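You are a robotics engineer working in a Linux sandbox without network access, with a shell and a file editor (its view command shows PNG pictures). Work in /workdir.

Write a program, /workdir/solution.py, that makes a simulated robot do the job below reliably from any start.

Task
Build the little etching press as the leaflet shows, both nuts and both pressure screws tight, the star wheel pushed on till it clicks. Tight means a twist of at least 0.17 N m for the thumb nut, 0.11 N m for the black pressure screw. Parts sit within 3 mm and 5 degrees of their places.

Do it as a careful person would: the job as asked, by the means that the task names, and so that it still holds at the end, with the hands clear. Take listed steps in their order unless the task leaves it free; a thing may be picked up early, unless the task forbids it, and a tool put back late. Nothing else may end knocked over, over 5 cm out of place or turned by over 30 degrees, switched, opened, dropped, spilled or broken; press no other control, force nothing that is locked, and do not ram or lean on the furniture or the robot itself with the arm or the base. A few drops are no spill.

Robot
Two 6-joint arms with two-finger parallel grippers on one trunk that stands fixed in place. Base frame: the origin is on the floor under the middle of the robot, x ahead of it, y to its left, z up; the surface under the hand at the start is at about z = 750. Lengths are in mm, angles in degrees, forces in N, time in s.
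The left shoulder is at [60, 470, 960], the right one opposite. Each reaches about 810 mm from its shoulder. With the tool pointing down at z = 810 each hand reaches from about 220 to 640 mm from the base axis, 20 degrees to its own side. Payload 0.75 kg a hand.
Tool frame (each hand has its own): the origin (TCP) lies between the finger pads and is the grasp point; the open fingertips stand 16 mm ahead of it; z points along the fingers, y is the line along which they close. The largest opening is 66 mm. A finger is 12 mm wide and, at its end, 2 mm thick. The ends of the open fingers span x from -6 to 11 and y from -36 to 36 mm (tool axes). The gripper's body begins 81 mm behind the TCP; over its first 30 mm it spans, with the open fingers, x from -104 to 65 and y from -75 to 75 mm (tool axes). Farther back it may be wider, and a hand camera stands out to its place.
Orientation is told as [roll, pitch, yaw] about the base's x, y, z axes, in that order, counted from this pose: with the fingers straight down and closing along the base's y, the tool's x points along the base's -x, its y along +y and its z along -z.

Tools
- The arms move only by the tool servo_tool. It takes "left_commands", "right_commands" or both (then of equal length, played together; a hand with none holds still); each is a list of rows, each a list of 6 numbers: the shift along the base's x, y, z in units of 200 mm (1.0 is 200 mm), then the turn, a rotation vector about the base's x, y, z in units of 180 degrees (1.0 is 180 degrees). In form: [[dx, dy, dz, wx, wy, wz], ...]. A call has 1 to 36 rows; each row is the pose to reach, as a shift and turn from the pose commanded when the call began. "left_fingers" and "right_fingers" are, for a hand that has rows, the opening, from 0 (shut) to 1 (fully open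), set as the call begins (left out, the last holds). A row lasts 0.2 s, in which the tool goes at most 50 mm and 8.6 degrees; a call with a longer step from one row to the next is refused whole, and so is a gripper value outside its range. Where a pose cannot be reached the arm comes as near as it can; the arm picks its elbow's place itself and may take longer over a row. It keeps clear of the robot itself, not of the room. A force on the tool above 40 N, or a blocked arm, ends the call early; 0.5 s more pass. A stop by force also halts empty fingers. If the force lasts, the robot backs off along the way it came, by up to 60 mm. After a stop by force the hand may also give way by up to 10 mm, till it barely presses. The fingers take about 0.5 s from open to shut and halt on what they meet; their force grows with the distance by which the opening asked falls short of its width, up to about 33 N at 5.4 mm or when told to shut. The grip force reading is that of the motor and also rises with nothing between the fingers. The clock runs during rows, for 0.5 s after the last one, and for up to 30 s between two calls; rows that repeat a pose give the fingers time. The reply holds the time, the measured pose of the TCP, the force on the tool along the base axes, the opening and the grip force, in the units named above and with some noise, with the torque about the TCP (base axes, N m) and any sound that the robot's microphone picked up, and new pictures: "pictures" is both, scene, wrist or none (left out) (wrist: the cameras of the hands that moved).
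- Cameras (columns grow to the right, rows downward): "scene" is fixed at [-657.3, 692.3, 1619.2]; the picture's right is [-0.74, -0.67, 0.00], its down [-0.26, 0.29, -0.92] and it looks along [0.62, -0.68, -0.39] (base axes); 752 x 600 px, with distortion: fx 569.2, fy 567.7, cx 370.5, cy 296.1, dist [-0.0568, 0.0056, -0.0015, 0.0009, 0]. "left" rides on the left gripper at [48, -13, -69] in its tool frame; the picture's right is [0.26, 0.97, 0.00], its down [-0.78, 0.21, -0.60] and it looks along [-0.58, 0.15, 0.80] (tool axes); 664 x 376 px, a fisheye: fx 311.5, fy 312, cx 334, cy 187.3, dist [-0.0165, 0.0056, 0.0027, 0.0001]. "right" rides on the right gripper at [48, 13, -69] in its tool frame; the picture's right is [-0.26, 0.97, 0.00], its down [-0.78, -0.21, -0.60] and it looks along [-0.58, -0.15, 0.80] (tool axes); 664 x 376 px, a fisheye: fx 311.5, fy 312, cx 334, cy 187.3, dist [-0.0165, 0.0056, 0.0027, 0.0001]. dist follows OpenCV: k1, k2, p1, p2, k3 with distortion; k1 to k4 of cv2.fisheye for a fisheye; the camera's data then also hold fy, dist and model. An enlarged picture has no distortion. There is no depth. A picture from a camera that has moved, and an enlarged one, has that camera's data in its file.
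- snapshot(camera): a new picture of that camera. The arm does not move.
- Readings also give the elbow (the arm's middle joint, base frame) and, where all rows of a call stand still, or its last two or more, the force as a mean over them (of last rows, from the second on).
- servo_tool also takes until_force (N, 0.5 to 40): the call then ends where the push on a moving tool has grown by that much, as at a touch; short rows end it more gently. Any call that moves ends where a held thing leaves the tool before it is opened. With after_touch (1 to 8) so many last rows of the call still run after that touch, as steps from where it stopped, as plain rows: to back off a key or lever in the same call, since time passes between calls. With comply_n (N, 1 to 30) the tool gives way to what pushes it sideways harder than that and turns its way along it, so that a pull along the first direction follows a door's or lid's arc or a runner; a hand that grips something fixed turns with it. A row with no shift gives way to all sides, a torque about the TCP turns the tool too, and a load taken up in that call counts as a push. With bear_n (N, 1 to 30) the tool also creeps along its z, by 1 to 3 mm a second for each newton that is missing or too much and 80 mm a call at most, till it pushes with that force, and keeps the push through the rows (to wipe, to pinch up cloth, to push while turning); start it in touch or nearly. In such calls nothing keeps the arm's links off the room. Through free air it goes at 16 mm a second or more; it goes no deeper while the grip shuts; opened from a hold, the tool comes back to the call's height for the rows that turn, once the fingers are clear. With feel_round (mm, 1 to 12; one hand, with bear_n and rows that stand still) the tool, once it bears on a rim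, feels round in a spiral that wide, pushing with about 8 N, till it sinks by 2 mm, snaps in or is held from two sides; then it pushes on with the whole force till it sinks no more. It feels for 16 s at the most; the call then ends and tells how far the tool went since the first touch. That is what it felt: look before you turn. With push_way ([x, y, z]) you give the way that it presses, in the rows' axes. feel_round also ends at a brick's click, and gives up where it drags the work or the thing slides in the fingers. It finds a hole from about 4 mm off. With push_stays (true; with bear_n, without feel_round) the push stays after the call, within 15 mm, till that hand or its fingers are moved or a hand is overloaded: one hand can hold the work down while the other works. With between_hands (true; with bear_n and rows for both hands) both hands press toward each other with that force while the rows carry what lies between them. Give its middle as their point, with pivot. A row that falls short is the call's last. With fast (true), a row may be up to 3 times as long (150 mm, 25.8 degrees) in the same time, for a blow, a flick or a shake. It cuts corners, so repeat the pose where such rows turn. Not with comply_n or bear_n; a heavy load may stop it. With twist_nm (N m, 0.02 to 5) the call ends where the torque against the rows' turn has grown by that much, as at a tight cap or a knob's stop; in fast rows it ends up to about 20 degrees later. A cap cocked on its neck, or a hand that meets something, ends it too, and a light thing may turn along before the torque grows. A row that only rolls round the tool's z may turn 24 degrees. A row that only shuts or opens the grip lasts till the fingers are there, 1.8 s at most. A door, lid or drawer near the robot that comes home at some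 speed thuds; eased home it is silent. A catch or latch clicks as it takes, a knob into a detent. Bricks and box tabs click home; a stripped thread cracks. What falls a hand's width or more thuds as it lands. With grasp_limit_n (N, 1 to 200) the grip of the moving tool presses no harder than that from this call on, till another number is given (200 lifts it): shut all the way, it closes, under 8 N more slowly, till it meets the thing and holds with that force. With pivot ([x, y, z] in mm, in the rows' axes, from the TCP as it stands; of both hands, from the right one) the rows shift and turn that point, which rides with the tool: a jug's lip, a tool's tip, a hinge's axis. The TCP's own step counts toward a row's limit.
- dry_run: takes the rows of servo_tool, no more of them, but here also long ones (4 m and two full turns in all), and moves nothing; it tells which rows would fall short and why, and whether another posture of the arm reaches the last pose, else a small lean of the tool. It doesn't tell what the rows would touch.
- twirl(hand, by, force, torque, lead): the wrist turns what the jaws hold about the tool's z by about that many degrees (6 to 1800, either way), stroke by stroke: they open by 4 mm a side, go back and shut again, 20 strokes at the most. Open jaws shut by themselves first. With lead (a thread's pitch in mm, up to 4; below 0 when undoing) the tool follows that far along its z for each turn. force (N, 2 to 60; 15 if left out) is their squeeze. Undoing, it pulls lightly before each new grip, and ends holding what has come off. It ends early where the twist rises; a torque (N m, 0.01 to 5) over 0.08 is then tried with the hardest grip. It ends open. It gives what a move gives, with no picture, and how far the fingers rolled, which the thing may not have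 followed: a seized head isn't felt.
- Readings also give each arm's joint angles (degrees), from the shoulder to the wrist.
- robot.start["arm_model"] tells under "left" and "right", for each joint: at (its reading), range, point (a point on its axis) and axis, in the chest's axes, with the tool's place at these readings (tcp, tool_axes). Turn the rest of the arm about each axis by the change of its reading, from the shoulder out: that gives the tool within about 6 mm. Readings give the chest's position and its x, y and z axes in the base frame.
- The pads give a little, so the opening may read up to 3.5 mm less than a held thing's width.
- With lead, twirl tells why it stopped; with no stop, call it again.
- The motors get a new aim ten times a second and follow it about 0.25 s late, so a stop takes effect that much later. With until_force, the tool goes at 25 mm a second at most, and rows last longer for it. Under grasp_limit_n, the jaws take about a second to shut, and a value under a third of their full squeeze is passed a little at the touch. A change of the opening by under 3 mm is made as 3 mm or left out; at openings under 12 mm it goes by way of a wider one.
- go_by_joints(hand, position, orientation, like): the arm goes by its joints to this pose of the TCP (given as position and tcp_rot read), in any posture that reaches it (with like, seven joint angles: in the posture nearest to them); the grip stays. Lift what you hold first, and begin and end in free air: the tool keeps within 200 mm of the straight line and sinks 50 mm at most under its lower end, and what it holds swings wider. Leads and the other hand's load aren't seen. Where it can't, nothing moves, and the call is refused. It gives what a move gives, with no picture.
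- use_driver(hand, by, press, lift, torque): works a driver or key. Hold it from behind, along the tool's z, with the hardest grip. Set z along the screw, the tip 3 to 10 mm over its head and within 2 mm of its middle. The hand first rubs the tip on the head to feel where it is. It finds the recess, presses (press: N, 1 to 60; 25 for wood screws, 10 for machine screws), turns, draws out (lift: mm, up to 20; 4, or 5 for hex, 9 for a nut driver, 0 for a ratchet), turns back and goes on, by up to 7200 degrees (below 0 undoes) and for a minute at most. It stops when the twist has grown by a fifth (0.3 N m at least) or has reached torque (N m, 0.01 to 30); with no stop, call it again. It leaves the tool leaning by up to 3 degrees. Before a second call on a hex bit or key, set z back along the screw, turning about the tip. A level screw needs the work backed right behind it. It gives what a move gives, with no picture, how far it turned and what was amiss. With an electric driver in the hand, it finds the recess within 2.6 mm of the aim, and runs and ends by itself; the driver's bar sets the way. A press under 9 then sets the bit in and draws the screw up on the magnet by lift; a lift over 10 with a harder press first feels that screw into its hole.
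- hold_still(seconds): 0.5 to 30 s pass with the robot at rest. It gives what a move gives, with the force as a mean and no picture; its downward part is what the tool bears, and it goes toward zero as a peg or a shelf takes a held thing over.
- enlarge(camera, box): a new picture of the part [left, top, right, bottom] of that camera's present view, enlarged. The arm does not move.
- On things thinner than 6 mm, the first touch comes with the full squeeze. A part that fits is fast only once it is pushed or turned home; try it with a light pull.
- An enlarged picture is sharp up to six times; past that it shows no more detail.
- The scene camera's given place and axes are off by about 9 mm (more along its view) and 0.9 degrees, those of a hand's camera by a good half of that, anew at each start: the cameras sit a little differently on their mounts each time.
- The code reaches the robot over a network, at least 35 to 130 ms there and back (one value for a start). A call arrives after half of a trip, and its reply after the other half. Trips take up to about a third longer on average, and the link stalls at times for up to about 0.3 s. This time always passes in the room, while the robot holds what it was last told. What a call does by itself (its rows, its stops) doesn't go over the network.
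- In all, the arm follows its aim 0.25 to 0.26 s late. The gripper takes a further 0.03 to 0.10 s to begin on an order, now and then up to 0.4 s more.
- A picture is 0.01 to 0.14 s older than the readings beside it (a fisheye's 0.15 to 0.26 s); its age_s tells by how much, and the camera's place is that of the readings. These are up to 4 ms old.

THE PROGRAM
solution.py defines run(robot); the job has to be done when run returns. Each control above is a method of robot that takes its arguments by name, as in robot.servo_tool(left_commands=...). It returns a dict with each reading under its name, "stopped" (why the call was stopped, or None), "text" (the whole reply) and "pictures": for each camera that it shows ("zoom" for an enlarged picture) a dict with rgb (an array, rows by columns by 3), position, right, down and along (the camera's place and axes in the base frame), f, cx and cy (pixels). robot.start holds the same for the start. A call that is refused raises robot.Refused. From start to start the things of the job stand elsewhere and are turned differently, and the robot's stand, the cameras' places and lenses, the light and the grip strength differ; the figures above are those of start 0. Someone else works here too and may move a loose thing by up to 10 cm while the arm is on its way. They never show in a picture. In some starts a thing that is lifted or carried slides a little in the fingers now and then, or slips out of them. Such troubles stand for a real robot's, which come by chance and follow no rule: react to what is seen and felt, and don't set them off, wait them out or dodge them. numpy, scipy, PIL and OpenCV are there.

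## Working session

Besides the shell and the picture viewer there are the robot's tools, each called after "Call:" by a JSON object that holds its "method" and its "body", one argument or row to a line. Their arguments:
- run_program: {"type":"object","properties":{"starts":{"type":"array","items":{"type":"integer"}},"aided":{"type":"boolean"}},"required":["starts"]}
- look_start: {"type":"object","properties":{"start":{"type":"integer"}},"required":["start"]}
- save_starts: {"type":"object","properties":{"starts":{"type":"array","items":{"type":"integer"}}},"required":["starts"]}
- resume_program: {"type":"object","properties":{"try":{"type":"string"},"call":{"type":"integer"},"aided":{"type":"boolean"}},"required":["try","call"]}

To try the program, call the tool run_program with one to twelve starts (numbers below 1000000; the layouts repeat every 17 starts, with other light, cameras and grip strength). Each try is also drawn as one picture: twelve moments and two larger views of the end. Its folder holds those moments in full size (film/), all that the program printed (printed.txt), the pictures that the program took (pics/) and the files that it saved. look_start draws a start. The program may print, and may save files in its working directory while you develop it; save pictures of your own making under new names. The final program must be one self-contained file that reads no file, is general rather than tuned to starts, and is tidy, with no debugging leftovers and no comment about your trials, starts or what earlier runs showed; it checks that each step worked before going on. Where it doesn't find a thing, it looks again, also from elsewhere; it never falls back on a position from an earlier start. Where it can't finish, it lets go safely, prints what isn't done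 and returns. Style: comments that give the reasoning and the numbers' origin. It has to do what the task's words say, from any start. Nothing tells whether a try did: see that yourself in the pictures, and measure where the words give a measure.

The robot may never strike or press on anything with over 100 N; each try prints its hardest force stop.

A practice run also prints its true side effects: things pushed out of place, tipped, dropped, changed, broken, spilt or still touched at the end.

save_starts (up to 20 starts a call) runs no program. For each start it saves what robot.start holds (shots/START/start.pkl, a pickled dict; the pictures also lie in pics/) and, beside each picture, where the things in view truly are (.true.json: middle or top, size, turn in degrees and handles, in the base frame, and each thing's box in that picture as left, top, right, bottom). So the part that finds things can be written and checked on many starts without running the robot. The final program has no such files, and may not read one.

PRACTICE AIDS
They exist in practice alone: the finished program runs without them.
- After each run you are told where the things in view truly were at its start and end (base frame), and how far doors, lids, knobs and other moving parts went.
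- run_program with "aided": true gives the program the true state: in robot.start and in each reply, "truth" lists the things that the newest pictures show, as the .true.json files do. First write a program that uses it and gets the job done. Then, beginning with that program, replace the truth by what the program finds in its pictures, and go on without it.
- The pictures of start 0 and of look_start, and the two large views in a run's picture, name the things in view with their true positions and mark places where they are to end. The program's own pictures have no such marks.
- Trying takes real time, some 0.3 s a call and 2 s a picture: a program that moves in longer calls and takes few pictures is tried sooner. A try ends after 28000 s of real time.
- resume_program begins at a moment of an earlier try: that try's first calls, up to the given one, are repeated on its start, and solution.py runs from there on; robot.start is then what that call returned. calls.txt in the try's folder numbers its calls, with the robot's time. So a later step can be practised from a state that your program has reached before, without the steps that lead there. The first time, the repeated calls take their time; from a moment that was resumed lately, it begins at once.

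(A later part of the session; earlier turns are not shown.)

```bash
cd /workdir/src; cat 80_handling.py 90_job.py
```

```text
# ---------------------------------------------------------------------------------------------
# Taking and putting.
# ---------------------------------------------------------------------------------------------
def misfit(kind, T, goal):
    """How far the part at T is from the goal, in mm and degrees, whichever way round it lies."""
    turned = length(as_step(inv(goal @ kind.alike) @ T)[:, 3:]).min()
    if kind.round:
        turned = angle((goal @ kind.alike)[:, :3, 2], T[:3, 2]).min()
    return length(at(T, kind.shape.middle) - at(goal, kind.shape.middle)), turned


def locate(bench, arm, part, doubt):
    """Looks at a lying part from where the hand is, and corrects its pose. False if it is not there."""
    kind = part.kind
    picture = arm.look(kind.shape, part.T)
    blockers = bench.blockers(part, picture.camera[:3, 3])
    doubts = doubt * np.array([1, 1, 1, 1, 1, 1.5])
    fits = [Fit(kind.shape, part.T, picture, doubts, span, blockers) for span in (1, doubt, 2 * doubt)]
    fits.append(polish(kind.shape, max(fits, key=lambda fit: fit.score), picture, doubts, blockers, part.T))
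    if fits[-1].score < .62 and doubt > 2:
        again = bench.match(kind, part.middle(), picture, 15)
        fits += [again.fit] if again else []
    fit = max(fits, key=lambda fit: fit.score)
    note('  locate', kind.name, [round(float(f.score), 2) for f in fits], fit.weakest, fit.count, 'moved', as_step(inv(part.T) @ fit.T), 'at', at(fit.T, kind.shape.middle), truth(arm, kind, fit.T))  # DEV
    keep(picture, kind.shape, fit.T, 'locate', blockers, part.T)  # DEV
    if fit.score < kind.sure - .08 or fit.count < 30:
        return False
    part.T, part.fit = fit.T, fit
    return True


def unhidden(bench, part, eye):
    """The share of the part's edges that nothing hides from the eye."""
    P = at(part.T, part.kind.shape.sketch(at(inv(part.T), eye))[0])
    hidden = [shape.hides(at(inv(T), P), at(inv(T), eye)) for shape, T in bench.blockers(part, eye)]
    return 1 - np.any([np.zeros(len(P)), *hidden], 0).mean()


def view(bench, arm, part, tried=()):
    """Takes the hand to where it sees much of the part, away from the places already tried."""
    site = bench.site()
    q = views(bench.use(arm), site, part.middle(), np.array([110, 190]) + part.kind.shape.radius, 25)[:80]
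    costs = [3 * any(length(eye - other) < 70 for other in tried) - 15 * unhidden(bench, part, eye)
             for eye in arm.camera(q)[:, :3, 3]]
    return travel_to_best(arm, site, q, np.array(costs))


def find_again(bench, arm, part):
    """Locates a part from where the hand is, or else from two places that show more of it."""
    tried = []
    while not locate(bench, arm, part, 4 if tried else 2):
        tried.append(arm.camera()[:3, 3])
        if len(tried) > 2 or not view(bench, arm, part, tried):
            return False
    return True


def inspect(bench, arm):
    """Finds how the part sits in the hand. The pads centre it and square it; it may slide or swing between them."""
    part, shape = arm.held, arm.held.kind.shape
    if arm.width < part.width - 6:
        raise Trouble(f'the {part.kind.name} has left the hand')
    picture = arm.look(shape, arm.tool() @ part.grip)
    tool = arm.tool(picture.q)
    part.T = tool @ part.grip
    blockers, doubt, fits = bench.blockers(part, picture.camera[:3, 3]), [3, 1, 3, 2.5, 7, 2.5], []
    for slips in ([(0, 0, 0)], grid([-4, 0, 4], [-4, 0, 4], [-24, -12, 0, 12, 24])):
        for x, z, swing in slips:
            T = tool @ pose((x, 0, z + 10)) @ turn(Y, swing) @ pose(-10 * Z) @ part.grip
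            fits += [Fit(shape, T, picture, doubt, span, blockers, axes=tool) for span in (.7, 2.5)]
        fit = max(fits, key=lambda fit: fit.score)
        fit = polish(shape, fit, picture, doubt, blockers, fit.T, tool)
        fits.append(fit)
        if fit.score > part.kind.sure + .08:
            break
    note('  inspect', part.kind.name, len(fits), fit.score, fit.count, 'slid', as_step(inv(tool) @ fit.T @ inv(part.grip)), 'w', arm.width, 'at', at(fit.T, shape.middle), truth(arm, part.kind, fit.T))  # DEV
    keep(picture, shape, fit.T, 'inspect', blockers, part.T)  # DEV
    if fit.score < .4:
        raise Trouble(f'the {part.kind.name} cannot be made out in the hand')
    part.T, part.grip = fit.T, inv(tool) @ fit.T


def let_go(arm, width):
    """Opens a little and draws the hand back along its own axis."""
    arm.set_fingers(min(width + SPARE, OPEN))
    if arm.held:
        arm.held.grip = None
    arm.held, arm.bias = None, arm.bias * .5
    arm.glide(arm.tool() @ pose(-BACK * Z), rest=4, learn=0)


def shut_at(arm, T, width):
    """Brings the fingertips to within 2 mm of their place, if three tries do, and shuts them on a thing."""
    for _ in range(3):
        arm.glide(T, 4)
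        note('  at', as_step(inv(T) @ arm.tool()))  # DEV
        if length(at(arm.tool(), FINGERTIP) - at(T, FINGERTIP)) < 2:
            break
    arm.set_fingers(0)
    arm.opening = width
    note('  shut', arm.width, width, arm.reply[arm.name + '_grasp_force'], as_step(inv(T) @ arm.tool()))  # DEV
    if not -5 < arm.width - width < 2.5:
        let_go(arm, max(width, arm.width))
        raise Trouble('the fingers have not shut squarely on the part')


def grasp(bench, arm, part, grip, width):
    """Comes to the part along the tool's axis, looking twice on the way, and shuts the fingers on it."""
    kind, site, planned = part.kind, bench.site(), part.T
    bench.use(arm).set_fingers(min(width + SPARE, OPEN), grasp_limit_n=kind.squeeze)

    def short_of(back):
        return part.T @ grip @ pose(-back * Z)

    for back in (2 * BACK, BACK):
        line = arm.joints(np.array([short_of(b) for b in (BACK, back)]))
        if reachable(line).all() and np.ptp(line, axis=0).max() < 70 and site.clears(arm, line, False).all() \
                and travel(arm, site, line[-1], [arm.joints(short_of(0))]):
            break
    else:
        raise Trouble(f'there is no way to the {kind.name}')
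    for back, doubt in ((20, 4), (7, 1.5)):
        if not locate(bench, arm, part, doubt):
            if not find_again(bench, arm, part):
                bench.lose(part)
            raise Trouble(f'the {kind.name} is not where it was')
        if length(as_step(inv(planned @ grip) @ part.T @ grip)) > 14:
            raise Trouble(f'the {kind.name} lies otherwise than was planned for')
        arm.glide(short_of(back), 8, rest=4)
        note('  near', back, as_step(inv(short_of(back)) @ arm.tool()))  # DEV
    shut_at(arm, short_of(0), width)
    if part.untouched and kind.raised:
        bench.fixtures.append((kind.stand, part.T))
    slid = as_step(inv(arm.tool()) @ part.T @ grip) * [1, 0, 1, 0, 1, 0]      # the pads take out the rest
    part.grip, part.width, part.untouched, arm.held = step(slid) @ inv(grip), width, False, part


def take(bench, arm, part, grip, width):
    grasp(bench, arm, part, grip, width)
    for rise in (min(part.entry + 14, 30), part.entry - 16):     # the first is too short to lift the frame with it
        if rise > 0:
            lifted = pose(rise * Z) @ arm.tool()
            arm.glide(lifted, rest=4)
            if (lifted - arm.tool())[2, 3] > 16:
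                arm.glide(arm.tool(), learn=0)
                let_go(arm, width)
                raise Trouble(f'the {part.kind.name} is stuck')
    inspect(bench, arm)


def line_up(bench, arm, plan):
    """Brings the held part before its place. Gives the places, the part's goal and its entry there."""
    part = arm.held
    for _ in range(4):
        places, i, tool = plan.putting(arm)
        bench.trying = arm, tool
        goal = tool @ part.grip
        if not travel(arm, plan.site, arm.joints(pose(places.out[i]) @ tool)):
            raise Trouble(f'there is no way to bring the {part.kind.name}')
        inspect(bench, arm)
        if places.home is not None:
            before = bench.frame
            if not bench.track_frame(arm):
                continue
            places, goal = places.on(bench.frame @ inv(before)), bench.frame @ inv(before) @ goal
        if length(as_step(inv(tool) @ goal @ inv(part.grip))) < 4:
            return places, goal, length(places.out[i]) - 14
    raise Trouble(f'the {part.kind.name} keeps sliding in the fingers')


def gap(arm, goal, way):
    """How far the held part still has to go along the way."""
    middle = arm.held.kind.shape.middle
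    return (at(arm.tool() @ arm.held.grip, middle) - at(goal, middle)) @ way


def feel_round(arm, goal, out, way):
    """With the part resting on a rim, aims it `out` mm from its goal and winds it round that line, by
    up to 2.5 mm and 1.2 degrees. The soft joints make the push a few newtons."""
    phase = np.linspace(0, 1, 32)
    size, u = np.minimum(1, np.minimum(1.5 * phase, 8 * (1 - phase))), unit(np.cross(way, Y))
    shifts = 2.5 * size[:, None] * at(turn(way, 1080 * phase), u)
    places = pose(goal[:3, 3] + out * way + shifts) @ turn(way, 1.2 * size * np.sin(47 * phase)) @ pose(R=goal[:3, :3])
    arm.trace(places @ inv(arm.held.grip), learn=0)


def bring(arm, goal, out, way, learn=0., **options):
    """Moves the held part to `out` mm from its goal."""
    arm.glide(pose(out * way) @ goal @ inv(arm.held.grip), 5, learn=learn, **options)
    note('    in', out, at(arm.tool() @ arm.held.grip, arm.held.kind.shape.middle) - at(goal, arm.held.kind.shape.middle) - out * way, as_step(arm.tool() @ arm.held.grip @ inv(goal))[3:], np.array(arm.reply[arm.name + '_wrist_force']))  # DEV


def come_near(arm, goal, entry, way):
    """The joints' play leaves each move a little off, so the part nears the mouth in short moves that
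    take out what the last one missed."""
    for out in (9, 6, 3.5):
        bring(arm, goal, entry + out, way, .5)


def settle(arm, goal):
    """For a part that nothing guides: each move misses by about 0.8 mm, so it moves till one does not."""
    for _ in range(7):
        miss = as_step(inv(goal) @ arm.tool() @ arm.held.grip)
        if length(miss[:2]) < .7 and abs(miss[5]) < .8:
            break
        bring(arm, goal, 0, Z, .5)


def insert(arm, goal, entry, way, leeway):
    """Moves the held part along the way, to within leeway of its goal."""
    come_near(arm, goal, entry, way)
    for out in [*np.arange(entry - 7, 4, -22), .3]:
        bring(arm, goal, out, way, .3 * (1 < out < entry - 20))
        for lead in (1, 3):
            if gap(arm, goal, way) > out + min(leeway, 2.5):
                bring(arm, goal, out - lead, way)
        for _ in range(2):
            if gap(arm, goal, way) > out + leeway:
                feel_round(arm, goal, gap(arm, goal, way) - 6, way)
                note('    felt round', gap(arm, goal, way))  # DEV
                bring(arm, goal, out - 1, way)
        if gap(arm, goal, way) > out + leeway:
            raise Trouble(f'the {arm.held.kind.name} does not go in')


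def put(bench, arm, places, goal, entry):
    """Puts the held part down there. True if that is its seat and it is seen to sit there."""
    part = arm.held
    leeway = 7 if places.home is None else min(4, entry - 2)
    try:
        insert(arm, goal, entry, places.way, leeway)
        inspect(bench, arm)
        if gap(arm, goal, places.way) > leeway + 1.5:
            raise Trouble(f'the {part.kind.name} has slid in the fingers instead of going in')
        if part.kind is FELT:
            settle(arm, goal)
    except Trouble:
        bring(arm, goal, entry + 14, places.way, rest=4)
        raise
    let_go(arm, part.width)
    part.T, part.entry = goal, entry
    if places.home is not None:
        alike, home = places.home @ part.kind.alike, inv(bench.frame) @ places.home
        part.T, part.seated = alike[length(as_step(inv(alike) @ goal)[:, 3:]).argmin()], True
        part.entry += goal[2, 3] - part.T[2, 3]
        bench.track_frame(arm)
    if not find_again(bench, arm, part):
        part.seated = False
        bench.lose(part)
        raise Trouble(f'the {part.kind.name} is not where it was put')
    if part.seated:
        note('  seated', *misfit(part.kind, part.T, bench.frame @ home))  # DEV
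        part.seated = np.less(misfit(part.kind, part.T, bench.frame @ home), places.within).all()
    return part.seated


def recover(bench):
    """After trouble: notes what has left a hand."""
    for arm in bench.arms:
        if arm.held:
            arm.call('hold_still', seconds=.5)
            if arm.width < arm.held.width - 6:
                arm.held.T = arm.tool() @ arm.held.grip
                bench.lose(arm.held)
                arm.held = None
                arm.set_fingers(20)
    if bench.trying:
        bench.failures.append(bench.trying)
    bench.trying = None


def install(bench, kind, seats, shelves=(), finish=put, part=None):
    """Gets a part of that kind into one of the seats, by as many moves and tries as it takes. Once it
    has begun with a part it keeps to that one, which may be in the seat's way."""
    for _ in range(20):
        try:
            arm = next((arm for arm in bench.arms if arm.held), None)
            parts = [arm.held] if arm else [part] if part in bench.parts and not part.untouched else bench.loose(kind)
            plans = [Plan(bench, part, seats, shelves) for part in parts]
            plan, part = plans[0], parts[0]
            if not arm:
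                (cost, arm, grip, width), plan = min(((p.taking(), p) for p in plans), key=lambda pair: pair[0][0])
                part = plan.part
                if not np.isfinite(cost):
                    bench.lose(part)
                    raise Trouble(f'no grip gets the {kind.name} to its seat')
                bench.trying = arm, part.T @ grip
                note('take', arm.name, kind.name, 'lean', angle((part.T @ grip)[:3, 2], -Z), 't', arm.reply['t'])  # DEV
                take(bench, arm, part, grip, width)
            places, goal, entry = line_up(bench, arm, plan)
            if (put if places.home is None else finish)(bench, arm, places, goal, entry):
                return part
        except Trouble as trouble:
            note('TROUBLE', trouble)  # DEV
            recover(bench)
    raise Trouble(f'the {kind.name} is not in place')


# ---------------------------------------------------------------------------------------------
# The job, in the leaflet's order. Heights follow from the models: the slots' floor is at 12 and
# their mouth at 105, the V of a block holds a bearing 16 over its foot, and so on upward.
# ---------------------------------------------------------------------------------------------
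def seat(x, y, z, entry, R=SAME, slide=0, **details):
    """Where the hand cannot follow a part to the bottom of its slot, the part may slide the last
    `slide` mm by itself; the less the better. In the slot's very mouth it may also be a little askew,
    which lends the arm a centimetre of reach."""
    home = pose((x, y, z)) @ R
    choices = [(h, 0, 0) for h in np.linspace(slide, 0, int(slide / 2) + 1)]
    if slide > max(entry - 10, 10):
        choices += grid(np.arange(slide, slide - 7, -2), [-3, 0, 3], [-1.2, 0, 1.2])
    h, roll, yaw = np.array(choices, float).T
    poses = pose(np.outer(h, Z) + (x, y, z)) @ turn(X, roll) @ turn(Z, yaw) @ R
    return Places(poses, entry - h, h / 8 + abs(roll) / 4 + abs(yaw), home=home, **details)


BED_HEIGHT = 42.4


def built_in(bench, kind):
    return next(p for p in bench.parts if p.kind is kind and p.seated)


def off_centre(bench, part, height):
    """How far the bed or felt is off the frame's middle, in mm and degrees; its height is given."""
    return misfit(part.kind, pose((0, 0, height - part.T[2, 3])) @ part.T, bench.frame @ pose(height * Z))


def roll_home(bench, bed):
    """Takes the bed near one end, where the posts leave room for the fingers, and moves it to the middle."""
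    home = bench.frame @ pose(BED_HEIGHT * Z) @ turn(Z, 180 * (bed.T[0, 0] < 0))
    grips = pinches(grid([0], [-80, -70, -60, 60, 70, 80], [4.5]), X, FROM_ABOVE, 1.5)
    site, ends = bench.site(bed), Places([bed.T, home], entry=0)
    costs = np.array([rate(bench, arm, site, SAME[None], ends, grips, np.full(len(grips), 58))[0].sum(0)
                      for arm in bench.arms])
    if not np.isfinite(costs.min()):
        raise Trouble('no hand has room to take the bed')
    i, j = np.unravel_index(costs.argmin(), costs.shape)
    arm, before = bench.arms[i], bed.T
    bench.trying = arm, bed.T @ grips[j]
    grasp(bench, arm, bed, grips[j], 58)
    try:
        level = pose((0, 0, bed.T[2, 3] - BED_HEIGHT)) @ home
        for _ in range(2 * (length((level - bed.T)[:3, 3]) > 8)):
            here = arm.tool() @ bed.grip
            bring(arm, here @ step(.7 * as_step(inv(here) @ level)), 0, Z, .5)
        inspect(bench, arm)
        settle(arm, level)
    finally:
        bed.T = arm.tool() @ bed.grip
        for felt in [p for p in bench.parts if p.kind is FELT and p.seated]:
            felt.T = bed.T @ inv(before) @ felt.T
        let_go(arm, 58)
    return arm


def centre_bed(bench, within, arm=None):
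    """The bed rolls freely and has 4 mm of room to each side. This looks whether it is within so many mm
    and degrees of the middle, and rolls it there if not."""
    bed = built_in(bench, BED)
    for _ in range(5):
        try:
            if arm is None:
                arm = bench.nearest_arm(bed.middle())
                view(bench, arm, bed)
            bench.track_frame(arm)
            if find_again(bench, arm, bed):
                note('  bed', *off_centre(bench, bed, BED_HEIGHT))  # DEV
                if np.less(off_centre(bench, bed, BED_HEIGHT), within).all():
                    return
                arm = roll_home(bench, bed)
        except Trouble as trouble:
            note('TROUBLE', trouble)  # DEV
            recover(bench)


def lay_bed(bench):
    """There is no room for fingers at the middle of a centred bed, so it is put down off centre."""
    bed = install(bench, BED, [seat(0, y, BED_HEIGHT, 84, within=(9, 4)) for y in (-58, -46, 46, 58)])
    centre_bed(bench, (1.1, 1.5), min(bench.arms, key=lambda arm: length(arm.tool()[:3, 3] - bed.middle())))
    if off_centre(bench, bed, BED_HEIGHT)[0] > 5:
        raise Trouble('the bed cannot be rolled to the middle')


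def lay_felt(bench):
    """Nothing guides the felt, and laying it may nudge the bed; so both are looked at, and put right."""
    felt = None
    for tries in range(4):
        felt = install(bench, FELT, [seat(0, 0, BED_HEIGHT + 9.5, 75, slide=4, within=(7, 8))], part=felt)
        arm = min(bench.arms, key=lambda arm: length(arm.tool()[:3, 3] - felt.middle()))
        centre_bed(bench, (1.5, 2), arm)
        arm = min(bench.arms, key=lambda arm: length(arm.tool()[:3, 3] - felt.middle()))
        find_again(bench, arm, felt)
        note('  felt', *off_centre(bench, felt, BED_HEIGHT + 8))  # DEV
        if tries == 3 or np.less(off_centre(bench, felt, BED_HEIGHT + 8), (1.6 + .3 * tries, 3)).all():
            return
        felt.seated = False


def fit_star(bench):
    if not install(bench, STAR, [seat(-49.3, 0, 70.2, 20, turn(Y, -90), way=-X, push=20)], finish=push_on).clicked:
        raise Trouble('the star wheel is on its shaft, but has not been heard to click')


def check_bed(bench):
    centre_bed(bench, (2, 3))
    bed, felt = built_in(bench, BED), built_in(bench, FELT)
    find_again(bench, min(bench.arms, key=lambda arm: length(arm.tool()[:3, 3] - felt.middle())), felt)
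    note('  END', off_centre(bench, bed, BED_HEIGHT), off_centre(bench, felt, BED_HEIGHT + 8))  # DEV
    for part in (bed, felt):
        if not np.less(off_centre(bench, part, BED_HEIGHT), (3, 5)).all():
            raise Trouble(f'the {part.kind.name} is off the middle')


# Of each pair the far one comes first, as the near one would be in the hand's way. A roller would run
# off the board, so the first guide may change hands in the second one's notches.
STEPS = [('far short block', install, SHORT, [seat(CHEEK, 0, 12, 93, slide=89)]),
         ('near short block', install, SHORT, [seat(-CHEEK, 0, 12, 93, slide=89)]),
         ('lower roller', install, LOWER, [seat(0, 0, 28, 87, ON_SIDE, 40)]),
         ('right guide roller', install, GUIDE, [seat(0, -NOTCH, 35, 13, ON_SIDE, 2)], [pose((0, NOTCH, 35)) @ ON_SIDE]),
         ('left guide roller', install, GUIDE, [seat(0, NOTCH, 35, 13, ON_SIDE, 2)]),
         ('bed', lay_bed),
         ('felt', lay_felt),
         ('long-shafted roller', install, UPPER, [seat(0, 0, 70.4, 44.6, ON_SIDE, 10)]),
         ('far tall block', install, TALL, [seat(CHEEK, 0, 74.7, 30.6, slide=22)]),
         ('near tall block', install, TALL, [seat(-CHEEK, 0, 74.7, 30.6, slide=22)]),
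         ('crosshead', install, CROSSHEAD, [seat(0, 0, 105, 21, slide=2)]),
         ('far thumb nut', fasten, NUT, seat(CHEEK, -STUD, 119.5, 6.5), 113, .17),
         ('near thumb nut', fasten, NUT, seat(-CHEEK, STUD, 119.5, 6.5), 113, .17),
         ('look at the bed', centre_bed, (1.6, 2.5)),
         ('far pressure screw', fasten, SCREW, seat(CHEEK, 0, 108, 5, within=(6, 12)), 101.8, .11),
         ('near pressure screw', fasten, SCREW, seat(-CHEEK, 0, 108, 5, within=(6, 12)), 101.8, .11),
         ('star wheel', fit_star),
         ('last look at bed and felt', check_bed)]


def clear_off(bench):
    """Leaves the hands empty and away from the press."""
    for arm in bench.arms:
        for _ in range(3):
            try:
                if arm.held:        # with no seat to go to, the plan takes it to a free spot of the board
                    put(bench, arm, *line_up(bench, arm, Plan(bench, arm.held, [])))
                park(arm, bench.site())
                break
            except Trouble:
                recover(bench)


def run(robot):
    bench, steps = Bench(robot), list(STEPS)
    import sys; sys.path.insert(0, '/workdir/dev'); import devaid; bench = Bench(devaid.Proxy(robot))  # DEV
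    try:
        bench.get_bearings()
        bench.survey()
        note('SAVED', 0, devaid.save(bench, 's0'), [(p.kind.name, p.middle().astype(int).tolist(), round(float(p.fit.score), 2)) for p in bench.parts])  # DEV
        while steps:
            _, action, *details = steps[0]
            action(bench, *details)
            steps.pop(0)
            note('SAVED', _, len(STEPS) - len(steps), devaid.save(bench, 's%d' % (len(STEPS) - len(steps))), 't', bench.arms[0].reply['t'], bench.arms[1].reply['t'], 'MB', devaid.memory())  # DEV
        print('The press is built.')
    except (Trouble, Hopeless) as trouble:
        print(f'Stopped, as {trouble}. Not done:', ', '.join(step[0] for step in steps))
    clear_off(bench)
```

```bash
cd /workdir/src; cat 20_pictures.py 30_models.py
```

```text
# ---------------------------------------------------------------------------------------------
# Pictures, and fitting a model's edges to them.
# ---------------------------------------------------------------------------------------------
class Picture:
    """A hand camera's picture. Whoever takes it adds q (the joints) and camera (its pose)."""

    def __init__(self, data):
        self.rgb = np.asarray(data['rgb'])
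        self.size = np.array(self.rgb.shape[1::-1])
        self.f = np.array([data['f'], data.get('fy', data['f'])])
        self.centre = np.array([data['cx'], data['cy']]) - .5       # pixel middles lie at halves
        self.bend = np.r_[data['dist'][3::-1], 1] if data.get('model') == 'fisheye' else None
        U, _, Vt = np.linalg.svd(np.c_[data['right'], data['down'], data['along']])
        self.told = pose(data['position'], U @ Vt)
        self.q = self.camera = self.fingers = None
        self.cast, self.kept = np.ones(3), {}

    def project(self, P):
        """Pixels of points given in the camera's axes."""
        if self.bend is None:
            return self.centre + self.f * P[..., :2] / np.maximum(P[..., 2:], 1e-3)
        r = np.maximum(length(P[..., :2]), 1e-9)
        a = np.minimum(np.arctan2(r, P[..., 2]), 1.5)
        return self.centre + self.f * P[..., :2] * (a * np.polyval(self.bend, a * a) / r)[..., None]

    def rays(self, uv):
        m = (np.asarray(uv, float) - self.centre) / self.f
        if self.bend is None:
            return unit(np.concatenate([m, np.ones_like(m[..., :1])], -1))
        a = d = np.maximum(length(m), 1e-9)[..., None]
        for _ in range(6):
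            a = d / np.polyval(self.bend, a * a)
        return np.concatenate([m / d * np.sin(a), np.cos(a)], -1)

    def pixels(self, P):
        return self.project(at(inv(self.camera), P))

    def on_plane(self, uv, z):
        """Where the pixels' rays meet the level z."""
        eye, rays = self.camera[:3, 3], self.rays(uv) @ self.camera[:3, :3].T
        return eye + rays * ((z - eye[2]) / np.minimum(rays[..., 2], -.05))[..., None]

    def shows(self, uv, margin=4):
        """Which pixels lie in the picture and are not behind the hand's own fingers."""
        inside = (uv > margin).all(-1) & (uv < self.size - 1 - margin).all(-1)
        if self.fingers is None:
            return inside
        return inside & ~self.sample(self.fingers, uv)

    def sample(self, layer, uv):
        u, v = np.moveaxis(np.clip(uv + .5, 0, self.size - 1).astype(int), -1, 0)
        return layer[v, u]

    def blurred(self, scale):
        if scale not in self.kept:
            self.kept[scale] = cv2.GaussianBlur(self.rgb.astype(np.float32), (0, 0), .6 * scale)
        return self.kept[scale]

    def colour(self, name):
        """A mask of the pixels of that colour, with the camera's cast taken out. The table has hue 33
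        at saturation 0.4, the bushes 30 at 0.45, brass 41 to 45 at 0.65."""
        if name not in self.kept:
            hue, saturation, value = cv2.split(cv2.cvtColor(self.blurred(1) / np.float32(255 * self.cast),
                                                            cv2.COLOR_RGB2HSV))
            bright = np.percentile(value[::4, ::4], 80)
            lit = value > .12 * bright
            mask = {'green': lambda: (abs(hue - 150) < 40) & (saturation > .2) & lit,
                    'red': lambda: (abs(hue - 182) > 164) & (saturation > .45) & lit,
                    'brass': lambda: (abs(hue - 49) < 13) & (saturation > .5) & lit,
                    'wood': lambda: (abs(hue - 28) < 9) & (saturation > .33) & lit,
                    'black': lambda: (value < .45 * bright) & ((saturation < .3) | ~lit),
                    'pale': lambda: saturation < .3}[name]()
            self.kept[name] = mask if self.fingers is None else mask & ~self.fingers
        return self.kept[name]

    def edge_maps(self, scale):
        """For eight directions, how clear an edge of that direction lies within a pixel; the picture
        is shrunk by scale. Edges across the direction count against it, so that clutter scores low."""
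        if ('edges', scale) not in self.kept:
            small = cv2.resize(self.rgb, None, fx=1 / scale, fy=1 / scale, interpolation=cv2.INTER_AREA)
            small = cv2.GaussianBlur(small.astype(np.float32), (0, 0), .6)
            gx, gy = (cv2.Sobel(small, -1, *order, scale=1 / 8) for order in ((1, 0), (0, 1)))
            xx, yy, xy = (gx * gx).sum(2), (gy * gy).sum(2), (gx * gy).sum(2)
            contrast = (xx + yy) / (small.mean(2) + 25) ** 2
            strength = contrast / (contrast + .05 ** 2)
            twice = np.arctan2(2 * xy, xx - yy)
            if self.fingers is not None:
                strength *= cv2.resize(self.fingers.astype(np.uint8), small.shape[1::-1]) == 0
            maps = np.array([cv2.dilate(strength * np.maximum(np.cos(twice - k * np.pi / 4), 0) ** 3,
                                        np.ones((3, 3))) for k in range(8)])
            self.kept['edges', scale] = (maps - .3 * np.roll(maps, 4, 0)).astype(np.float16)
        return self.kept['edges', scale]

    def edges_across(self, uv, normal, reach):
        """Where the picture has edges along each normal within reach pixels, and how clear (0 to 1)."""
        scale = max(1, int(reach / 8))
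        n = int(np.ceil(reach / scale)) + 3
        d, along = np.arange(-n, n + 1) * scale, normal[:, ::-1] * [1, -1]
        profile = 0
        for t in (-3, -1.5, 0, 1.5, 3):
            m = (uv[:, None] + t * scale ** .5 * along[:, None] + d[:, None] * normal[:, None]).astype(np.float32)
            profile += cv2.remap(self.blurred(scale), m[..., 0], m[..., 1], cv2.INTER_LINEAR,
                                 borderMode=cv2.BORDER_REPLICATE) / 5
        slope = length(gaussian_filter1d(profile, .8, axis=1, order=1))
        a, b, c = slope[:, 2:-4], slope[:, 3:-3], slope[:, 4:-2]
        peak = (b > a) & (b >= c)
        where = d[3:-3] + scale * np.where(peak, .5 * (a - c) / np.minimum(a - 2 * b + c, -1e-9), 0)
        contrast = (b / (profile[:, 3:-3].mean(2) + 25)) ** 2
        return where, np.where(peak, contrast / (contrast + .03 ** 2), 0)


NUDGES = step(np.eye(6) * .01)


def seen_edges(shape, T, picture, blockers=()):
    """The model's edge points that the picture should show, their pixels and the edges' normals there."""
    Tc = inv(picture.camera) @ T
    P, D = shape.edges(inv(Tc)[:3, 3])
    uv = picture.project(at(Tc, P))
    along = picture.project(at(Tc, P + D)) - uv
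    seen = picture.shows(uv) & (length(along) > .25 * picture.f[0] / length(at(Tc, P)))
    for other, place in blockers:
        if seen.any():
            seen[seen] = ~other.hides(at(inv(place) @ T, P[seen]), at(inv(place), picture.camera[:3, 3]))
    return P[seen], uv[seen], unit(along[seen])[:, ::-1] * [1, -1]


class Fit:
    """The pose T near the given one at which the model's edges lie on those of the picture.

    doubt holds the standard deviations of the expected pose (shift of its middle, turn), along `axes`.
    The search begins `span` mm to both sides of each edge and narrows to 3 pixels. score is the mean
    clearness of the edges found within about a pixel: over 0.5 for the right thing, about 0.3 for
    anything else. evidence also counts their length, to choose between models; weakest is the score
    of the side that shows least."""

    def __init__(self, shape, T, picture, doubt, span, blockers=(), expected=None, axes=SAME):
        self.T, self.score, self.count, self.evidence, self.weakest = T, 0, 0, 0, 0
        expected = T if expected is None else expected
        R = (inv(axes) @ expected)[:3, :3]
        A = np.block([[R, R @ np.cross(np.eye(3), np.radians(shape.middle)).T], [0 * R, R]]) / np.c_[doubt]
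        self.weight = prior = A.T @ A
        per_mm = picture.f[0] / length(at(T, shape.middle) - picture.camera[:3, 3])
        near = np.hypot(1.2, shape.rough * per_mm)
        widest = np.clip(span * per_mm / near, 3.3, 40)
        for reach in near * np.geomspace(widest, 2.5, int(np.log(widest / 2.5) / .4) + 2):
            P, uv, normal = seen_edges(shape, self.T, picture, blockers)
            if not len(P):
                return
            J = ((picture.project(at(inv(picture.camera) @ self.T @ NUDGES, P)) - uv) * normal).sum(2).T / .01
            where, clear = picture.edges_across(uv, normal, reach)
            off, x, i = as_step(inv(expected) @ self.T), np.zeros(6), np.arange(len(J))
            for spread in reach * np.array([.7, .6, .5, .42, .35, .3, .3]):
                pull = clear * np.exp(-.5 * ((where - (J @ x)[:, None]) / spread) ** 2)
                best = pull.argmax(1)
                weighted = J.T * pull[i, best] / (2 * spread) ** 2
                self.weight = prior + weighted @ J
                x = np.linalg.solve(self.weight, weighted @ where[i, best] - prior @ off)
            self.T = self.T @ step(x)
        scores = (clear * np.exp(-.5 * ((where - (J @ x)[:, None]) / near) ** 2)).max(1)
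        self.score, self.count = scores.mean(), len(J)
        self.evidence = (self.score - .3) * self.count * shape.pitch
        out = normal * np.sign(((uv - uv.mean(0)) * normal).sum(1))[:, None]
        sides = circle(0, 1, 12)[0][:, :2] @ out.T > .87
        self.weakest = min((scores[side].mean() for side in sides if side.mean() > .06), default=0)


def polish(shape, fit, picture, doubt, blockers=(), expected=None, axes=SAME):
    """Bevels give a part parallel edges a millimetre apart, and a fit may catch on the wrong ones. So it
    is shaken, most along the line of sight, and begun anew until that no longer helps."""
    random, idle, middle = np.random.default_rng(0), 0, pose(shape.middle)
    while idle < (3 if fit.score > .8 else 12):
        shake = random.normal(size=7)
        sight = unit(at(fit.T, shape.middle) - picture.camera[:3, 3])
        T = pose(2 * shake[6] * sight) @ fit.T @ middle @ step(shake[:6] * np.repeat([.7, 45 / shape.radius], 3)) @ inv(middle)
        other = Fit(shape, T, picture, doubt, 2 + idle % 2, blockers, expected, axes)
        idle = 0 if other.score > fit.score + .01 else idle + 1
        fit = max(fit, other, key=lambda fit: fit.score)
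    return fit


def slide(shape, poses, picture, within):
    """Slides the sketch of each pose over the picture by up to `within` mm. Gives the best scores and
    the poses, shifted on their level to where they score so, best first."""
    Tc = inv(picture.camera) @ poses
    middle = at(Tc, shape.middle)
    per_mm = picture.f[0] / np.median(length(middle))
    scale = max(1, int(round(shape.radius * per_mm / 24)))
    maps = picture.edge_maps(scale)
    P, D = map(np.array, zip(*[shape.sketch(eye) for eye in inv(Tc)[:, :3, 3]]))
    uv = picture.project(at(Tc, P))
    along = picture.project(at(Tc, P + D)) - uv
    direction = np.round(np.arctan2(-along[..., 0], along[..., 1]) * 8 / np.pi).astype(int) % 8
    n = int(within * per_mm / scale / 2) + 1
    shifts = 2 * (np.indices((2 * n + 1, 2 * n + 1)).reshape(2, -1).T - n)
    spots = np.round((uv + .5) / scale - .5).astype(np.int32)
    scores, best = [], []
    for k, (u, v) in zip(direction, np.swapaxes(spots, 1, 2)):
        score = maps[k, np.clip(v + shifts[:, 1:], 0, maps.shape[1] - 1),
                     np.clip(u + shifts[:, :1], 0, maps.shape[2] - 1)].mean(1, dtype=np.float32)
        scores.append(score.max())
        best.append(shifts[score.argmax()])
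    middles, order = at(poses, shape.middle), np.argsort(scores)[::-1]
    found = picture.on_plane(picture.project(middle) + scale * np.array(best), middles[:, 2])
    return np.array(scores)[order], (pose(found - middles) @ poses)[order]


# ---------------------------------------------------------------------------------------------
# The press and the hand. All sizes were measured by fitting these models to close-up pictures.
# The world's axes are those of the press frame: the origin lies in the middle of its
# underside, x runs along the rollers away from the nameplate, y along the bed, z up.
# ---------------------------------------------------------------------------------------------
CHEEK, NOTCH, STUD = 39, 72, 21     # x of the cheeks' middles; y of the guides' notches, of the studs


def plate(a, b, h, top, bottom, z=0):
    """The pieces of a plate of half sizes a and b and height h, with bevels at its top and bottom."""
    rings = [[(x * (a - c), y * (b - c), z + up) for x, y in ((-1, -1), (1, -1), (1, 1), (-1, 1))]
             for c, up in ((bottom, 0), (0, bottom), (0, h - top), (top, h))]
    return [loft(p, q) for p, q in zip(rings, rings[1:]) if p != q]


def frame_shape(more=(), pitch=2.5):
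    half_cheek = [[(10.4, 8), (29, 8), (29, 105), (12.4, 105), (10.4, 103)],        # post
                  [(29, 8), (67.7, 8), (67.7, 38.3), (66, 40), (29, 40)],           # rail
                  [(67.7, 8), (76.3, 8), (76.3, 31), (67.7, 31)],                   # under the notch
                  [(76.3, 8), (92, 8), (86, 40), (78, 40), (76.3, 38.3)]]           # end
    prisms, studs = [box(-55, 55, -95, 95, 0, 8), *more], []
    for x in (-CHEEK, CHEEK):
        prisms += [box(x - 6, x + 6, -10.4, 10.4, 8, 12)]
        prisms += [prism(np.array(o) * [side, 1], 0, x - 6, x + 6) for o in half_cheek for side in (-1, 1)]
        studs += lathe([(105, 3), (125, 3), (126, 2)], pose((x, -STUD * np.sign(x), 0)))
    label = [(-45.1, 32, 17.3), (-45.1, 64, 17.3), (-45.1, 64, 29.4), (-45.1, 32, 29.4)]
    return Shape(prisms, studs, lines=list(zip(label, np.roll(label, 1, 0))), pitch=pitch)


FRAME, CAPPED = frame_shape(), frame_shape(plate(48.1, 29, 8, 1, 0, 105), 1.5)     # the latter has its crosshead on

BOARD = (-220, 112, -410, 412)      # the kit is laid out on this board: x from, x to, y from, y to
BOARD_TOP, TABLE_TOP = -5., -15.    # the frame has 5 mm feet, and the board is 10 mm thick
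LEAFLET = Shape([prism([(143, -15), (400, -15), (400, 330), (225, 330)], 1, -215, 215)], pitch=200)
REACH = 680     # the hands stay this near to the frame's middle: a wall stands 725 mm to its side


def walls(y):
    return Shape([box(-600, 500, *sorted((side * y, side * 900)), 0, 2000) for side in (-1, 1)], pitch=900)


# The robot's own platform in the base frame, with the 15 mm by which its controller keeps off it.
PLATFORM = Shape([box(-200, 180, -700, 700, 700, 845)], pitch=900)


def ground(P):
    """The level under these points: the board, or the table round it."""
    x, y = P[..., 0], P[..., 1]
    return np.where((x > BOARD[0]) & (x < BOARD[1]) & (y > BOARD[2]) & (y < BOARD[3]), BOARD_TOP, TABLE_TOP)


# A finger's cross sections (z, x from, x to, y from, y to), y counted from half the opening.
FINGER = [(16, -2.5, 8, 0, 1.5), (-20, -15.5, 15, 3.5, 17.6), (-42, -27, 26, 5.5, 27), (-68, -22, 22, 7, 27)]
FINGERTIP = np.array([2.5, 0, 16])


def finger_pieces(opening):
    pieces = []
    for side in (1, -1):
        rings = [[(x, side * (opening / 2 + y), z) for x, y in ((x0, y0), (x1, y0), (x1, y1), (x0, y1))]
                 for z, x0, x1, y0, y1 in FINGER]
        pieces += [loft(a, b) for a, b in zip(rings, rings[1:])]
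    return pieces


def skin(pieces, pitch):
    """Points over the sides of lofted pieces."""
    points = []
    for V, _ in pieces:
        n = len(V) // 2
        for ring in np.linspace(V[:n], V[n:], int(length(V[n:] - V[:n]).max() / pitch) + 2):
            points += [between(a, b, pitch)[1:] for a, b in zip(ring, np.roll(ring, 1, 0))]
    return np.vstack(points)


TIP_SKIN, ROOT_SKIN = skin(finger_pieces(0)[:1], 4.5), skin(finger_pieces(0)[1:3], 10)


RAIL, HOUSING, WRIST = (-22, 22, -75, 75, -95, -67), (-104, -24, -23, 23, -130, -81), (-35, 35, -35, 35, -230, -95)
HAND = Shape(finger_pieces(30) + [box(*b) for b in (RAIL, HOUSING, WRIST, (25, 70, -35, 35, -105, -50))], pitch=100)


def hand_skin(*cameras):
    """Points over the rest of the hand: the fingers' rail, the housing beside it, the camera's cube
    round each of its possible places, and the wrist."""
    boxes = [RAIL, HOUSING, np.c_[np.min(cameras, 0) - (15, 15, 20), np.max(cameras, 0) + (15, 15, 10)].ravel()]
    fronts = [grid(np.arange(x0 + 11, x1, 13), np.arange(y0 + 11, y1, 13), [z1]) for x0, x1, y0, y1, _, z1 in boxes]
    return np.vstack([skin([box(*b) for b in boxes], 13), *fronts, skin([box(*WRIST)], 24)])


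def both_fingers(points, opening):
    points = points + opening / 2 * Y
    return np.vstack([points, points * [1, -1, 1]])


def pinches(points, closing, leans, depth):
    """Tool poses in a part's axes. The fingers close along that axis and their tips pass the point by
    depth; at lean 0 they point along -z. The camera may be on either side."""
    grips = []
    for point in points:
        for lean in leans:
            for y in (closing, -closing):
                R = turn(closing, lean) @ pose(R=np.c_[np.cross(y, -Z), y, -Z])
                grips.append(pose(point) @ R @ pose(depth * Z - FINGERTIP))
    return np.array(grips)


class Kind:
    """A kind of part.

    rests: for each way it can lie, the turn from its own axes and the yaw after which that repeats;
    alike: turns that leave it as it is; holds: (width, tool poses) for each way to take it, surest first;
    colour, tinted: points within the solid that show in that colour; squeeze: the grip's limit in N;
    stand: the height and shape of what the kit holds it on; sure: the least score of a true fit."""

    def __init__(self, name, count, shape, colour, tinted, rests, alike, holds=(), squeeze=200, stand=(0, None),
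                 sure=.5):
        self.name, self.count, self.shape, self.squeeze, self.sure = name, count, shape, squeeze, sure
        self.colour, self.tinted, (self.raised, self.stand) = colour, np.array(tinted, float), stand
        self.alike, self.round = np.array(alike), len(alike) > 4
        self.rests = [(pose(-at(R, shape.middle) * [1, 1, 0] - at(R, shape.corners)[:, 2].min() * Z) @ R, period)
                      for R, period in rests]
        if holds:
            self.grips = np.vstack([grips for _, grips in holds])
            self.widths, self.risks = np.vstack([[(w, 1.5 * k)] * len(grips) for k, (w, grips) in enumerate(holds)]).T
            free = [not shape.holds(P, 8).any() for P in at(self.grips, hand_skin((48, 0, -69)))]
            self.grips, self.widths, self.risks = self.grips[free], self.widths[free], self.risks[free]

    def lying(self, pitch, steady=False):
        """Its poses on a level at the origin, at yaws this far apart; steady ones rest squarely."""
        return np.vstack([turn(Z, np.arange(0, period, pitch)) @ T for T, period in self.rests
                          if not steady or abs(T[2, :3]).max() > .999])


def block_shape(flat, peak):
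    """A bearing block: a core with a V seat, 20 x 12.8, between two flanges that straddle a cheek.
    Its flat end and the peaks of its V are at these heights."""
    up = np.sign(peak - flat)
    end, floor = peak - 1.7 * up, peak - 5.7 * up
    flange = [(6.4, flat + up), (7.4, flat), (9.4, flat), (9.4, end - up), (8.4, end), (7.4, end), (6.4, end - up)]
    half = [(4.3, flat), (10, flat), (10, peak), (4.3, floor)]
    return Shape([prism(np.array(flange) * [side, 1], 1, -14, 14) for side in (-1, 1)]
                 + [prism(np.array(half) * [side, 1], 0, -6.35, 6.35) for side in (-1, 1)]
                 + [box(-6.35, 6.35, -4.3, 4.3, *sorted((flat, floor)))], pitch=.8)


def roller_shape(half, shaft=None):
    """A roller along z from the profile of its half; the long shaft points to -z."""
    other = [(-z, r) for z, r in half[::-1]]
    if shaft:
        other[:2] = [(z - shaft + half[-1][0], r) for z, r in other[:2]]
    return Shape(cones=lathe(other + half), pitch=1.5)


def cradle(r):
    return 7, Shape([box(r / 2, r + 7, -r - 2, r + 2, z - 4, z + 4) for z in (-20, 20)], pitch=20)


def plinth(a, b):
    return 9, Shape([box(4 - a, a - 4, 4 - b, b - 4, -9, 0)], pitch=20)


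def star_shape():
    cones, balls = lathe([(0, 10.5), (34.6, 10.5), (36, 9.1)]), []
    for R in turn(Z, np.arange(0, 360, 90)):
        cones += lathe([(10.5, 2.5), (37, 2.5)], pose(9 * Z) @ R @ turn(Y, 90))
        balls.append((at(R, (43.3, 0, 9)), 6.4))
    return Shape(cones=cones, balls=balls, pitch=1.2)


SPINS, HALF_TURN = turn(Z, np.arange(0, 360, 15)), [SAME, turn(Z, 180)]
ON_SIDE, ON_END, UPSIDE_DOWN = turn(Y, 90), turn(X, 90), turn(X, 180)
ALL_ROUND, FROM_ABOVE, ACROSS = np.arange(-180, 180, 7.5), np.arange(-67.5, 68, 7.5), np.arange(45, 136, 7.5)
ON_FLANGE = np.arange(-56, -39, 2)      # a block taken by one flange lets the hand lean toward a far slot
ROLLER = [(26.5, 15), (28, 13.5), (28, 5), (34, 5), (34, 10), (44, 10), (44, 5), (45.2, 5), (46, 4.2)]
AXIS = grid([0], [0], [-24, -12, 0, 12, 24])
BLOCK_RESTS = [(SAME, 180), (UPSIDE_DOWN, 180), (ON_SIDE, 360), (ON_END, 360)]
BOTH_WAYS = np.vstack([SPINS, UPSIDE_DOWN @ SPINS])

SHORT = Kind('short bearing block', 2, block_shape(0, 11.7), 'brass', grid([-8, 0, 8], [-8, 0, 8], [4]), BLOCK_RESTS, HALF_TURN,
             [(18.8, pinches([(0, 0, 6)], X, ALL_ROUND, 2)), (28, pinches([(0, 0, 6)], Y, ALL_ROUND[::2], 4)),
              (28, pinches([(-8.3, 0, 5.2)], Y, ON_FLANGE, 0))])
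TALL = Kind('tall bearing block', 2, block_shape(25.7, 0), 'red', grid([-7, 7], [-8, 8], [8, 15, 22]), BLOCK_RESTS, HALF_TURN,
            [(18.8, pinches([(0, 0, 18)], X, ALL_ROUND, 2)), (28, pinches([(0, 0, 15)], Y, ALL_ROUND[::2], 6)),
             (28, pinches([(-8.3, 0, 17)], Y, ON_FLANGE, 0))])
LOWER = Kind('lower roller', 1, roller_shape(ROLLER), 'pale', AXIS, [(ON_SIDE, 180)], BOTH_WAYS,
             [(30, pinches([(0, 0, 0)], Y, ACROSS, 6))], stand=cradle(15))
UPPER = Kind('long-shafted roller', 1, roller_shape(ROLLER, 67), 'pale', AXIS, [(ON_SIDE, 360)], SPINS,
             [(30, pinches([(0, 0, 0)], Y, ACROSS, 6))], stand=cradle(15))
GUIDE = Kind('guide roller', 2, roller_shape([(30.1, 8), (31.6, 6.5), (31.6, 4), (44.5, 4), (45, 3.5)]),
             'pale', AXIS, [(ON_SIDE, 180)], BOTH_WAYS, [(16, pinches([(0, 0, 0)], Y, ACROSS, 4))], stand=cradle(8))
BED = Kind('bed', 1, Shape(plate(29, 100, 8, .5, .5), pitch=2), 'pale', grid([-20, 20], [-80, -40, 0, 40, 80], [7]),
           [(SAME, 180)], HALF_TURN, [(58, pinches([(0, 0, 4.5)], X, FROM_ABOVE, 1.5))], stand=plinth(29, 100), sure=.65)
FELT = Kind('felt', 1, Shape(plate(27, 55.2, 5, .5, .5), pitch=2), 'pale', grid([-20, 20], [-45, -20, 0, 20, 45], [4]),
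            [(SAME, 180)], HALF_TURN, [(54, pinches([(0, 43, 2.5)], X, FROM_ABOVE, 1.5))], squeeze=14,
            stand=plinth(27, 55), sure=.65)
CROSSHEAD = Kind('crosshead', 1,
                 Shape(plate(48.1, 29, 8, 1, 0),
                       rings=[((s * CHEEK, y, 8), r) for s in (-1, 1) for y, r in ((-s * STUD, 3.5), (0, 4.25))]),
                 'green', grid([-25, 0, 25], [-20, 0, 20], [7]), [(SAME, 180)], HALF_TURN,
                 [(58, pinches([(0, 0, 4.5)], Y, FROM_ABOVE, 1.5))], stand=plinth(48, 29))
NUT = Kind('thumb nut', 2,
           Shape(cones=lathe([(0, 7.5), (4, 7.5), (4, 12.32), (14, 12.32)]),
                 rings=[((0, 0, 0), 3.5), ((0, 0, 14), 3.5)], pitch=.8, rough=.2),
           'brass', circle(10 * Z, 8, 8)[0], [(SAME, 1), (UPSIDE_DOWN, 1), (ON_SIDE, 360)], SPINS,
           [(25, pinches([(0, 0, 9.5)], Y, ALL_ROUND[8:-7], 3)), (25, pinches([(0, 0, 6)], Y, FROM_ABOVE + 180, 1.5))],
           sure=.45)
SCREW = Kind('pressure screw', 2,
             Shape(cones=lathe([(0, 2.5), (1.4, 3.9), (10.9, 3.9), (10.9, 6), (13.9, 6), (13.9, 4), (35.9, 4),
                                (35.9, 13.75), (47, 13.75), (49, 11.8)]), pitch=.8, rough=.2),
             'black', [*circle(42 * Z, 8, 4)[0], *grid([0], [0], [6, 12, 20, 28])],
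             [(ON_SIDE, 360), (UPSIDE_DOWN, 1), (turn(Y, 74), 360)], SPINS,
             [(27.5, pinches([(0, 0, 42.5)], Y, ALL_ROUND, 3))], sure=.52)
STAR = Kind('star wheel', 1, star_shape(), 'red', circle(9 * Z, 43.3, 4)[0], [(SAME, 90)], SPINS,
            [(21, pinches([(0, 0, 26)], Y, FROM_ABOVE, 5))])
NUT.rim, SCREW.rim = 10.5, 43       # the height at which the fingers turn them
BUSH = Kind('wooden bush', 2, Shape(cones=lathe([(0, 13), (16, 13)]), rings=[((0, 0, 16), 4.5)], pitch=.8),
            'wood', circle(14 * Z, 9, 8)[0], [(SAME, 1)], SPINS)
KINDS = [UPPER, LOWER, GUIDE, BED, FELT, CROSSHEAD, STAR, SCREW, TALL, NUT, SHORT, BUSH]
```

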